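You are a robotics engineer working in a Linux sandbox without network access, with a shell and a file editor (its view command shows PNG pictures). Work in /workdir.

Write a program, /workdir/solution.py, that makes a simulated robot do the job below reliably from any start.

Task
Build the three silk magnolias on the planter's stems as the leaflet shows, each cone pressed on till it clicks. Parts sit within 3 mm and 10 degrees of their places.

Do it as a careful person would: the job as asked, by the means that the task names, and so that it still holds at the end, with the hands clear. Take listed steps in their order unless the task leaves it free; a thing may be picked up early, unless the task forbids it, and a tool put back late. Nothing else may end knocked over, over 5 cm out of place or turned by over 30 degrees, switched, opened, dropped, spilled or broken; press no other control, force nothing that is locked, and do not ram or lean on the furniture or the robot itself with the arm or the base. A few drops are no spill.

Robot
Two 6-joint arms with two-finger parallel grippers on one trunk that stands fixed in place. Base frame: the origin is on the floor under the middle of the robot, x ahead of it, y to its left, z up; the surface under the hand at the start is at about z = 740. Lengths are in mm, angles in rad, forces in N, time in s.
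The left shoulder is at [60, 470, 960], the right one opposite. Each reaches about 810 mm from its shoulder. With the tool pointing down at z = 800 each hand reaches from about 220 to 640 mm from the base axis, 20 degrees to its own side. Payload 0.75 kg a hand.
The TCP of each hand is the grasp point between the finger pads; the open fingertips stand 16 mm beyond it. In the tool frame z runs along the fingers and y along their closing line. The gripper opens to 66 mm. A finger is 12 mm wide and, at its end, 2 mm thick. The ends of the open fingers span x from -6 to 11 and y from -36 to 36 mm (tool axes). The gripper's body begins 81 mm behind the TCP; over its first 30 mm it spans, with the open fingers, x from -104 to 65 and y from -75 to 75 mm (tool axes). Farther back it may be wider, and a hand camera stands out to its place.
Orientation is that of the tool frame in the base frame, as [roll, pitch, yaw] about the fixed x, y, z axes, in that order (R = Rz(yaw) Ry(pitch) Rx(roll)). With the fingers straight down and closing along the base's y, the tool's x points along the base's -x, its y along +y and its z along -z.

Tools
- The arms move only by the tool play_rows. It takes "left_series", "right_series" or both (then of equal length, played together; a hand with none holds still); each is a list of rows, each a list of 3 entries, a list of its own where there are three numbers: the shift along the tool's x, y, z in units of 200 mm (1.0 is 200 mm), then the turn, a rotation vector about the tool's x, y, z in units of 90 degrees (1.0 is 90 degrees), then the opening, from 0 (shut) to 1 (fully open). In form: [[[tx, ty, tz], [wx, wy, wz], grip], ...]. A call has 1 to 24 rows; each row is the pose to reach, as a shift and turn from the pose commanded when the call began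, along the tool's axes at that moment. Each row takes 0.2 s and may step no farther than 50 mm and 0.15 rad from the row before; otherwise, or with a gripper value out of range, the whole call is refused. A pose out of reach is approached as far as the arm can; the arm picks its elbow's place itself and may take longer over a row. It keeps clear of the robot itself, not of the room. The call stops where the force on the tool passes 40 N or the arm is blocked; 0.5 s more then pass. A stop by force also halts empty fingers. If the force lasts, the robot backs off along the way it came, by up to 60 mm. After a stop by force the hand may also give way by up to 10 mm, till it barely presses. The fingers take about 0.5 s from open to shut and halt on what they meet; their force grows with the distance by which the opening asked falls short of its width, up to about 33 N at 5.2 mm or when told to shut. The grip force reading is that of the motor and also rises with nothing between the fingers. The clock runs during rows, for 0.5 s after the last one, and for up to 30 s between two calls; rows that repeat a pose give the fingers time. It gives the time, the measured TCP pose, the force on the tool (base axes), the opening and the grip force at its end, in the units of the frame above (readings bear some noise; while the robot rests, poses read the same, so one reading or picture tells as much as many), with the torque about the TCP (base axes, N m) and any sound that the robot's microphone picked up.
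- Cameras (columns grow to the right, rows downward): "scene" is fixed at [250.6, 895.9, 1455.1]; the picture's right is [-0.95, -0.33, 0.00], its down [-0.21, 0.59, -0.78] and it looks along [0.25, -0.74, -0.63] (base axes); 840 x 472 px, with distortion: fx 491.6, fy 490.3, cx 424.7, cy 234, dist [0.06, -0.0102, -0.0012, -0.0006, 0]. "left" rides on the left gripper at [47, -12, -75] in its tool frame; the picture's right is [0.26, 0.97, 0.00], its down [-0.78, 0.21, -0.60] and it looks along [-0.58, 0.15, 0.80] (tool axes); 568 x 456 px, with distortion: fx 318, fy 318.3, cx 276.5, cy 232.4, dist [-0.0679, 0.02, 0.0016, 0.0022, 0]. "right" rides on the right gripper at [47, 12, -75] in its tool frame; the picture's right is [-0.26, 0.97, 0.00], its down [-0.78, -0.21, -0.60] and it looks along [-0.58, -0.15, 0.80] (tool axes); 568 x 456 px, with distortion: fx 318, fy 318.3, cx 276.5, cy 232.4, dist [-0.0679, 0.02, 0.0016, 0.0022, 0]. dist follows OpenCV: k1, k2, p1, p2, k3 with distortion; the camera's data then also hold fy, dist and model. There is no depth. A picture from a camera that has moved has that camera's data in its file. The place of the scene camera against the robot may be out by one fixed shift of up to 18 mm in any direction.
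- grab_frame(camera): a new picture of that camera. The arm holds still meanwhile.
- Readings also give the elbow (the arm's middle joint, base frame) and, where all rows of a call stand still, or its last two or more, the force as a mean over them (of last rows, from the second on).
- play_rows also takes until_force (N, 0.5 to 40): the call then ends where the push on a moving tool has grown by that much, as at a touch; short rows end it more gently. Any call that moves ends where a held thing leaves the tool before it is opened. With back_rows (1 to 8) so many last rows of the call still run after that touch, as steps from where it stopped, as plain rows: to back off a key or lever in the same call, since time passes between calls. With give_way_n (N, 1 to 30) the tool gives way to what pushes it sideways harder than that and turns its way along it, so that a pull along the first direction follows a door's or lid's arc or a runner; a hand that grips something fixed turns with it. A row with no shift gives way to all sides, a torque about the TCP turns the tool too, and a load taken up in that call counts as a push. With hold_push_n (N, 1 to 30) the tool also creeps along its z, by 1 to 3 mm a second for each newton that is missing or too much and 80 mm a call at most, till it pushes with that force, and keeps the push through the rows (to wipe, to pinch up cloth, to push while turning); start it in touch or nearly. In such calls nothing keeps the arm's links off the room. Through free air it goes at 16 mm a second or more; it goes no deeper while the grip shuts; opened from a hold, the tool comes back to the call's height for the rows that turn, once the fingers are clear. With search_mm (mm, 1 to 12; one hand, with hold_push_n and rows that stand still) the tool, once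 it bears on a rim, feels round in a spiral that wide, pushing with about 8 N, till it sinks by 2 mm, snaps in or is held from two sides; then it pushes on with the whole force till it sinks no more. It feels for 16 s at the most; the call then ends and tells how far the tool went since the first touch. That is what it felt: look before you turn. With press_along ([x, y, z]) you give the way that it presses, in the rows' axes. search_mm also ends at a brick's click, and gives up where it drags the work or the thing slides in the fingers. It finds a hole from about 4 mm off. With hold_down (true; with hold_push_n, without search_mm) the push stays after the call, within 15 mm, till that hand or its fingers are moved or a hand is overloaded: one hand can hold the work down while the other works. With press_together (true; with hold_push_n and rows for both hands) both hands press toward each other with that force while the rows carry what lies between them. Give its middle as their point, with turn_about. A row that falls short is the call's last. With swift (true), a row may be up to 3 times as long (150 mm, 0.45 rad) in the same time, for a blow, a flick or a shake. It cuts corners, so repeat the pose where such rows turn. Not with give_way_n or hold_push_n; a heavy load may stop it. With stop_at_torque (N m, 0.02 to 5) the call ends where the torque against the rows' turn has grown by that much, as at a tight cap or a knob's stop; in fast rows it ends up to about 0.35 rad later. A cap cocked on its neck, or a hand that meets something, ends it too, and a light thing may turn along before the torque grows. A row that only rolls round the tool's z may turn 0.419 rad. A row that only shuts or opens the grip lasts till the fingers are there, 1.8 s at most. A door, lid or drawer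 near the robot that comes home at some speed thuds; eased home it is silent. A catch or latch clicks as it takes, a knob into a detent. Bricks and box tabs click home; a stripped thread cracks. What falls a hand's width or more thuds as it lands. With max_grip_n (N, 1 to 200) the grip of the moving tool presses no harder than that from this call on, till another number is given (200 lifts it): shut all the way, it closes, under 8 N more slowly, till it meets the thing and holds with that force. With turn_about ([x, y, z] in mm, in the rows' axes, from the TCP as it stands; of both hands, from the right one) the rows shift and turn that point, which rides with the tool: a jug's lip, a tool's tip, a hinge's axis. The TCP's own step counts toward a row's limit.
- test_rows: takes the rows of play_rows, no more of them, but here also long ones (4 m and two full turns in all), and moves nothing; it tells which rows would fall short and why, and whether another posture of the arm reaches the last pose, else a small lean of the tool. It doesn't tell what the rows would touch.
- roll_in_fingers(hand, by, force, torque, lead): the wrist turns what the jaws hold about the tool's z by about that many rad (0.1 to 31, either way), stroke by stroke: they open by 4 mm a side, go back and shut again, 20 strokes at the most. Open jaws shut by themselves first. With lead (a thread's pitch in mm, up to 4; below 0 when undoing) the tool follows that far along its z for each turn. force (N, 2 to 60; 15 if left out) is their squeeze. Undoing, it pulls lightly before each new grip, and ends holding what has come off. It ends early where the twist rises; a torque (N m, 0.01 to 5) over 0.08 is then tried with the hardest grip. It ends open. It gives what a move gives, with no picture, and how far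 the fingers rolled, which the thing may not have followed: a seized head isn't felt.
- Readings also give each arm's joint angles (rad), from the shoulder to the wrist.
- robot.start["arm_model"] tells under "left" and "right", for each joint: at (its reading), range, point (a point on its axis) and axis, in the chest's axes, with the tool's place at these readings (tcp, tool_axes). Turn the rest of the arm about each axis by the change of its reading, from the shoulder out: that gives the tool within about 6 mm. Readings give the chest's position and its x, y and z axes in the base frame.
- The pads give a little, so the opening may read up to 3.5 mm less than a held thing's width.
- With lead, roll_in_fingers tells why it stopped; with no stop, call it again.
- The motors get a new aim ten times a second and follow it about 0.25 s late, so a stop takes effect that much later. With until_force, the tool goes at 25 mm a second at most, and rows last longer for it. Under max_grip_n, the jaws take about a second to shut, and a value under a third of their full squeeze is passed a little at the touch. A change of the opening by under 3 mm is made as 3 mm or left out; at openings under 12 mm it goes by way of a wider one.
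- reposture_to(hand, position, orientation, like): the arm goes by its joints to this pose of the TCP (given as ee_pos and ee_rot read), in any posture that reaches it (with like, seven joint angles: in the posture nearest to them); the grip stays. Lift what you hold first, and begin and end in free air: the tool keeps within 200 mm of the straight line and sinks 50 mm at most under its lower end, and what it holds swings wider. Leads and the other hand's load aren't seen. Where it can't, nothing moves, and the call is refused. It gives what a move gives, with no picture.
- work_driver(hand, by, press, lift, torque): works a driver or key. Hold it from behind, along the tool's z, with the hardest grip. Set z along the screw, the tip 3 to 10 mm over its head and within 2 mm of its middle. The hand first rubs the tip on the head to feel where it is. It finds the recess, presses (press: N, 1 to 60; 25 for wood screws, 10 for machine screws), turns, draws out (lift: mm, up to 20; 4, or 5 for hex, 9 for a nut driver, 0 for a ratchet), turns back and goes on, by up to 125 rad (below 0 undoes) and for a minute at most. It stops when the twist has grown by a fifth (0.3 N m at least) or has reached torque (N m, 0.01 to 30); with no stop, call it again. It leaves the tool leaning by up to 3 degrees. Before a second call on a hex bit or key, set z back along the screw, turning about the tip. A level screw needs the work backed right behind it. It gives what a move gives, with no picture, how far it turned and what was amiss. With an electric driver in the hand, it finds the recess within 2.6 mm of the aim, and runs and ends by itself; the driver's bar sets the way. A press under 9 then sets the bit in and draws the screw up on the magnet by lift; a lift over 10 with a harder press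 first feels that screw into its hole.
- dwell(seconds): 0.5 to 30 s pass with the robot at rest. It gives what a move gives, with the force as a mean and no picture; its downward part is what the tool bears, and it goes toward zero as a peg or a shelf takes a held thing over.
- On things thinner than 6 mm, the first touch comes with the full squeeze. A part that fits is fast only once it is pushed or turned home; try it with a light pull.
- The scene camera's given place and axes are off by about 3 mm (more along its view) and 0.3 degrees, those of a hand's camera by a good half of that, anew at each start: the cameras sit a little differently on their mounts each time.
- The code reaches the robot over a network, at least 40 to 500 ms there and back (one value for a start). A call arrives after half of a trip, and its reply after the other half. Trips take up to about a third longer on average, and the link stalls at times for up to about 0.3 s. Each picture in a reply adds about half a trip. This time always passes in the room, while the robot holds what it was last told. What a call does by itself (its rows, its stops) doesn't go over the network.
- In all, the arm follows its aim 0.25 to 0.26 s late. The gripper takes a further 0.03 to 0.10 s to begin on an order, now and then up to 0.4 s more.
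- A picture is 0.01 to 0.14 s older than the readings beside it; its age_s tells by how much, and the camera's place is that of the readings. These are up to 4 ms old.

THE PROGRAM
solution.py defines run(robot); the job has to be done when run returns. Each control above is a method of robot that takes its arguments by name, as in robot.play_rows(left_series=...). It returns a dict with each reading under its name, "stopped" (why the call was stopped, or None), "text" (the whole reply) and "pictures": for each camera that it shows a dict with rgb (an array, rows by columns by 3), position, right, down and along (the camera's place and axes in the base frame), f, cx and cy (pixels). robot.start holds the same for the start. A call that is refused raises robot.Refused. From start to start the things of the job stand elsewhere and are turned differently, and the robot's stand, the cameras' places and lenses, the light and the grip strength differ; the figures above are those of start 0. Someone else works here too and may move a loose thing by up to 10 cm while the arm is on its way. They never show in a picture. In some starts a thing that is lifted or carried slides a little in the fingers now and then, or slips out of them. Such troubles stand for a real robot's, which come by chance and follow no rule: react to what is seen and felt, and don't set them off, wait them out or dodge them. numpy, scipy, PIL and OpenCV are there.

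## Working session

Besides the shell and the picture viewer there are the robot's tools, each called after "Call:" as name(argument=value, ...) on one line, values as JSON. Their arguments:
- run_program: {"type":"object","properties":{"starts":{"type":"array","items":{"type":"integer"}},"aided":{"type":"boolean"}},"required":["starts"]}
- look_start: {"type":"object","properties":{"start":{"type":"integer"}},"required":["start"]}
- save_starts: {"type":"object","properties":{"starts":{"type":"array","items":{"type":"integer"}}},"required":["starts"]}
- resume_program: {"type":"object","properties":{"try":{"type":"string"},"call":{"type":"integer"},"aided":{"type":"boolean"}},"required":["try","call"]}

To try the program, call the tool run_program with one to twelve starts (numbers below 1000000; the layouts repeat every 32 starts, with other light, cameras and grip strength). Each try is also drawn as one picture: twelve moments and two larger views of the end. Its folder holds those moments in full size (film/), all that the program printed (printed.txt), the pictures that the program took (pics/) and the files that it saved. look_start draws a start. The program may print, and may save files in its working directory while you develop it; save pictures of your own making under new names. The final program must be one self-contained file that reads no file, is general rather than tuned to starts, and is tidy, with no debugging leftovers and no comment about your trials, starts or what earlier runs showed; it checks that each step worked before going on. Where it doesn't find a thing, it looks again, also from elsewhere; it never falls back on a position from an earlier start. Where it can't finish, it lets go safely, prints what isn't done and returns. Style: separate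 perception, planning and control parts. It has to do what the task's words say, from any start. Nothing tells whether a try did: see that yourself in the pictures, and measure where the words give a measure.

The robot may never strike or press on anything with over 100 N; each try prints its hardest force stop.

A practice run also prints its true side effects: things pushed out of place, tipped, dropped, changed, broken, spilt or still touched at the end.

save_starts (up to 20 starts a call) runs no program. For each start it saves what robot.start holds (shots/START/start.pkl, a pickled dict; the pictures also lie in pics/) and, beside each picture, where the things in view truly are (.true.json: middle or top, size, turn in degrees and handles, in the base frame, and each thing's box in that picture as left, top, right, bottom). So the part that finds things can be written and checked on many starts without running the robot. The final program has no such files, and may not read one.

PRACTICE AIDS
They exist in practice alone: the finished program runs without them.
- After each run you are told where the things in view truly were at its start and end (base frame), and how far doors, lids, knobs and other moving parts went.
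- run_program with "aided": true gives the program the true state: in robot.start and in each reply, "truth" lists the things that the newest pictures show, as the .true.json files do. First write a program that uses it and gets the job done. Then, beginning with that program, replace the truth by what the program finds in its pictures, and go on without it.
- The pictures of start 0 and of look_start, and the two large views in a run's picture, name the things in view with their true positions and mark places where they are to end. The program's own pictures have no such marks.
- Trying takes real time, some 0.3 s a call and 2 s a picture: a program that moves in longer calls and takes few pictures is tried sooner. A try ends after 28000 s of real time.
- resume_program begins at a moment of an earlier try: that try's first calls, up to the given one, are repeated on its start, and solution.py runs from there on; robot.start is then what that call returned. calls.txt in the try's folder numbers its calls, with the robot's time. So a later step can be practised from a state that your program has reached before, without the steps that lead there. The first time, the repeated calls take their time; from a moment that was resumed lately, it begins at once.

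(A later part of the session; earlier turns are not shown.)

View /workdir/sym_check.png

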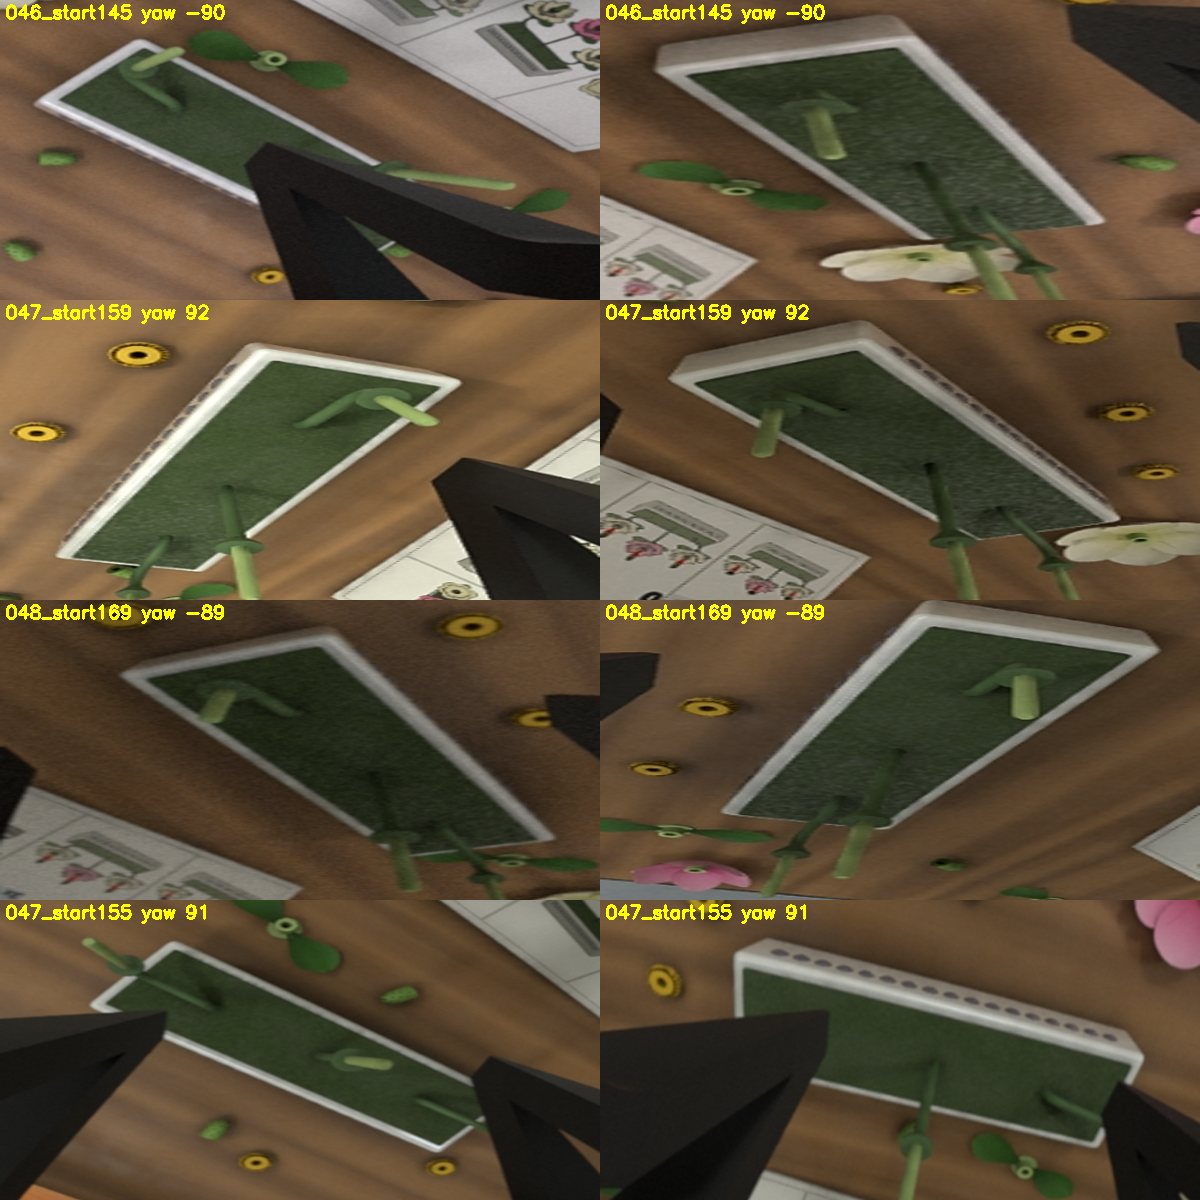

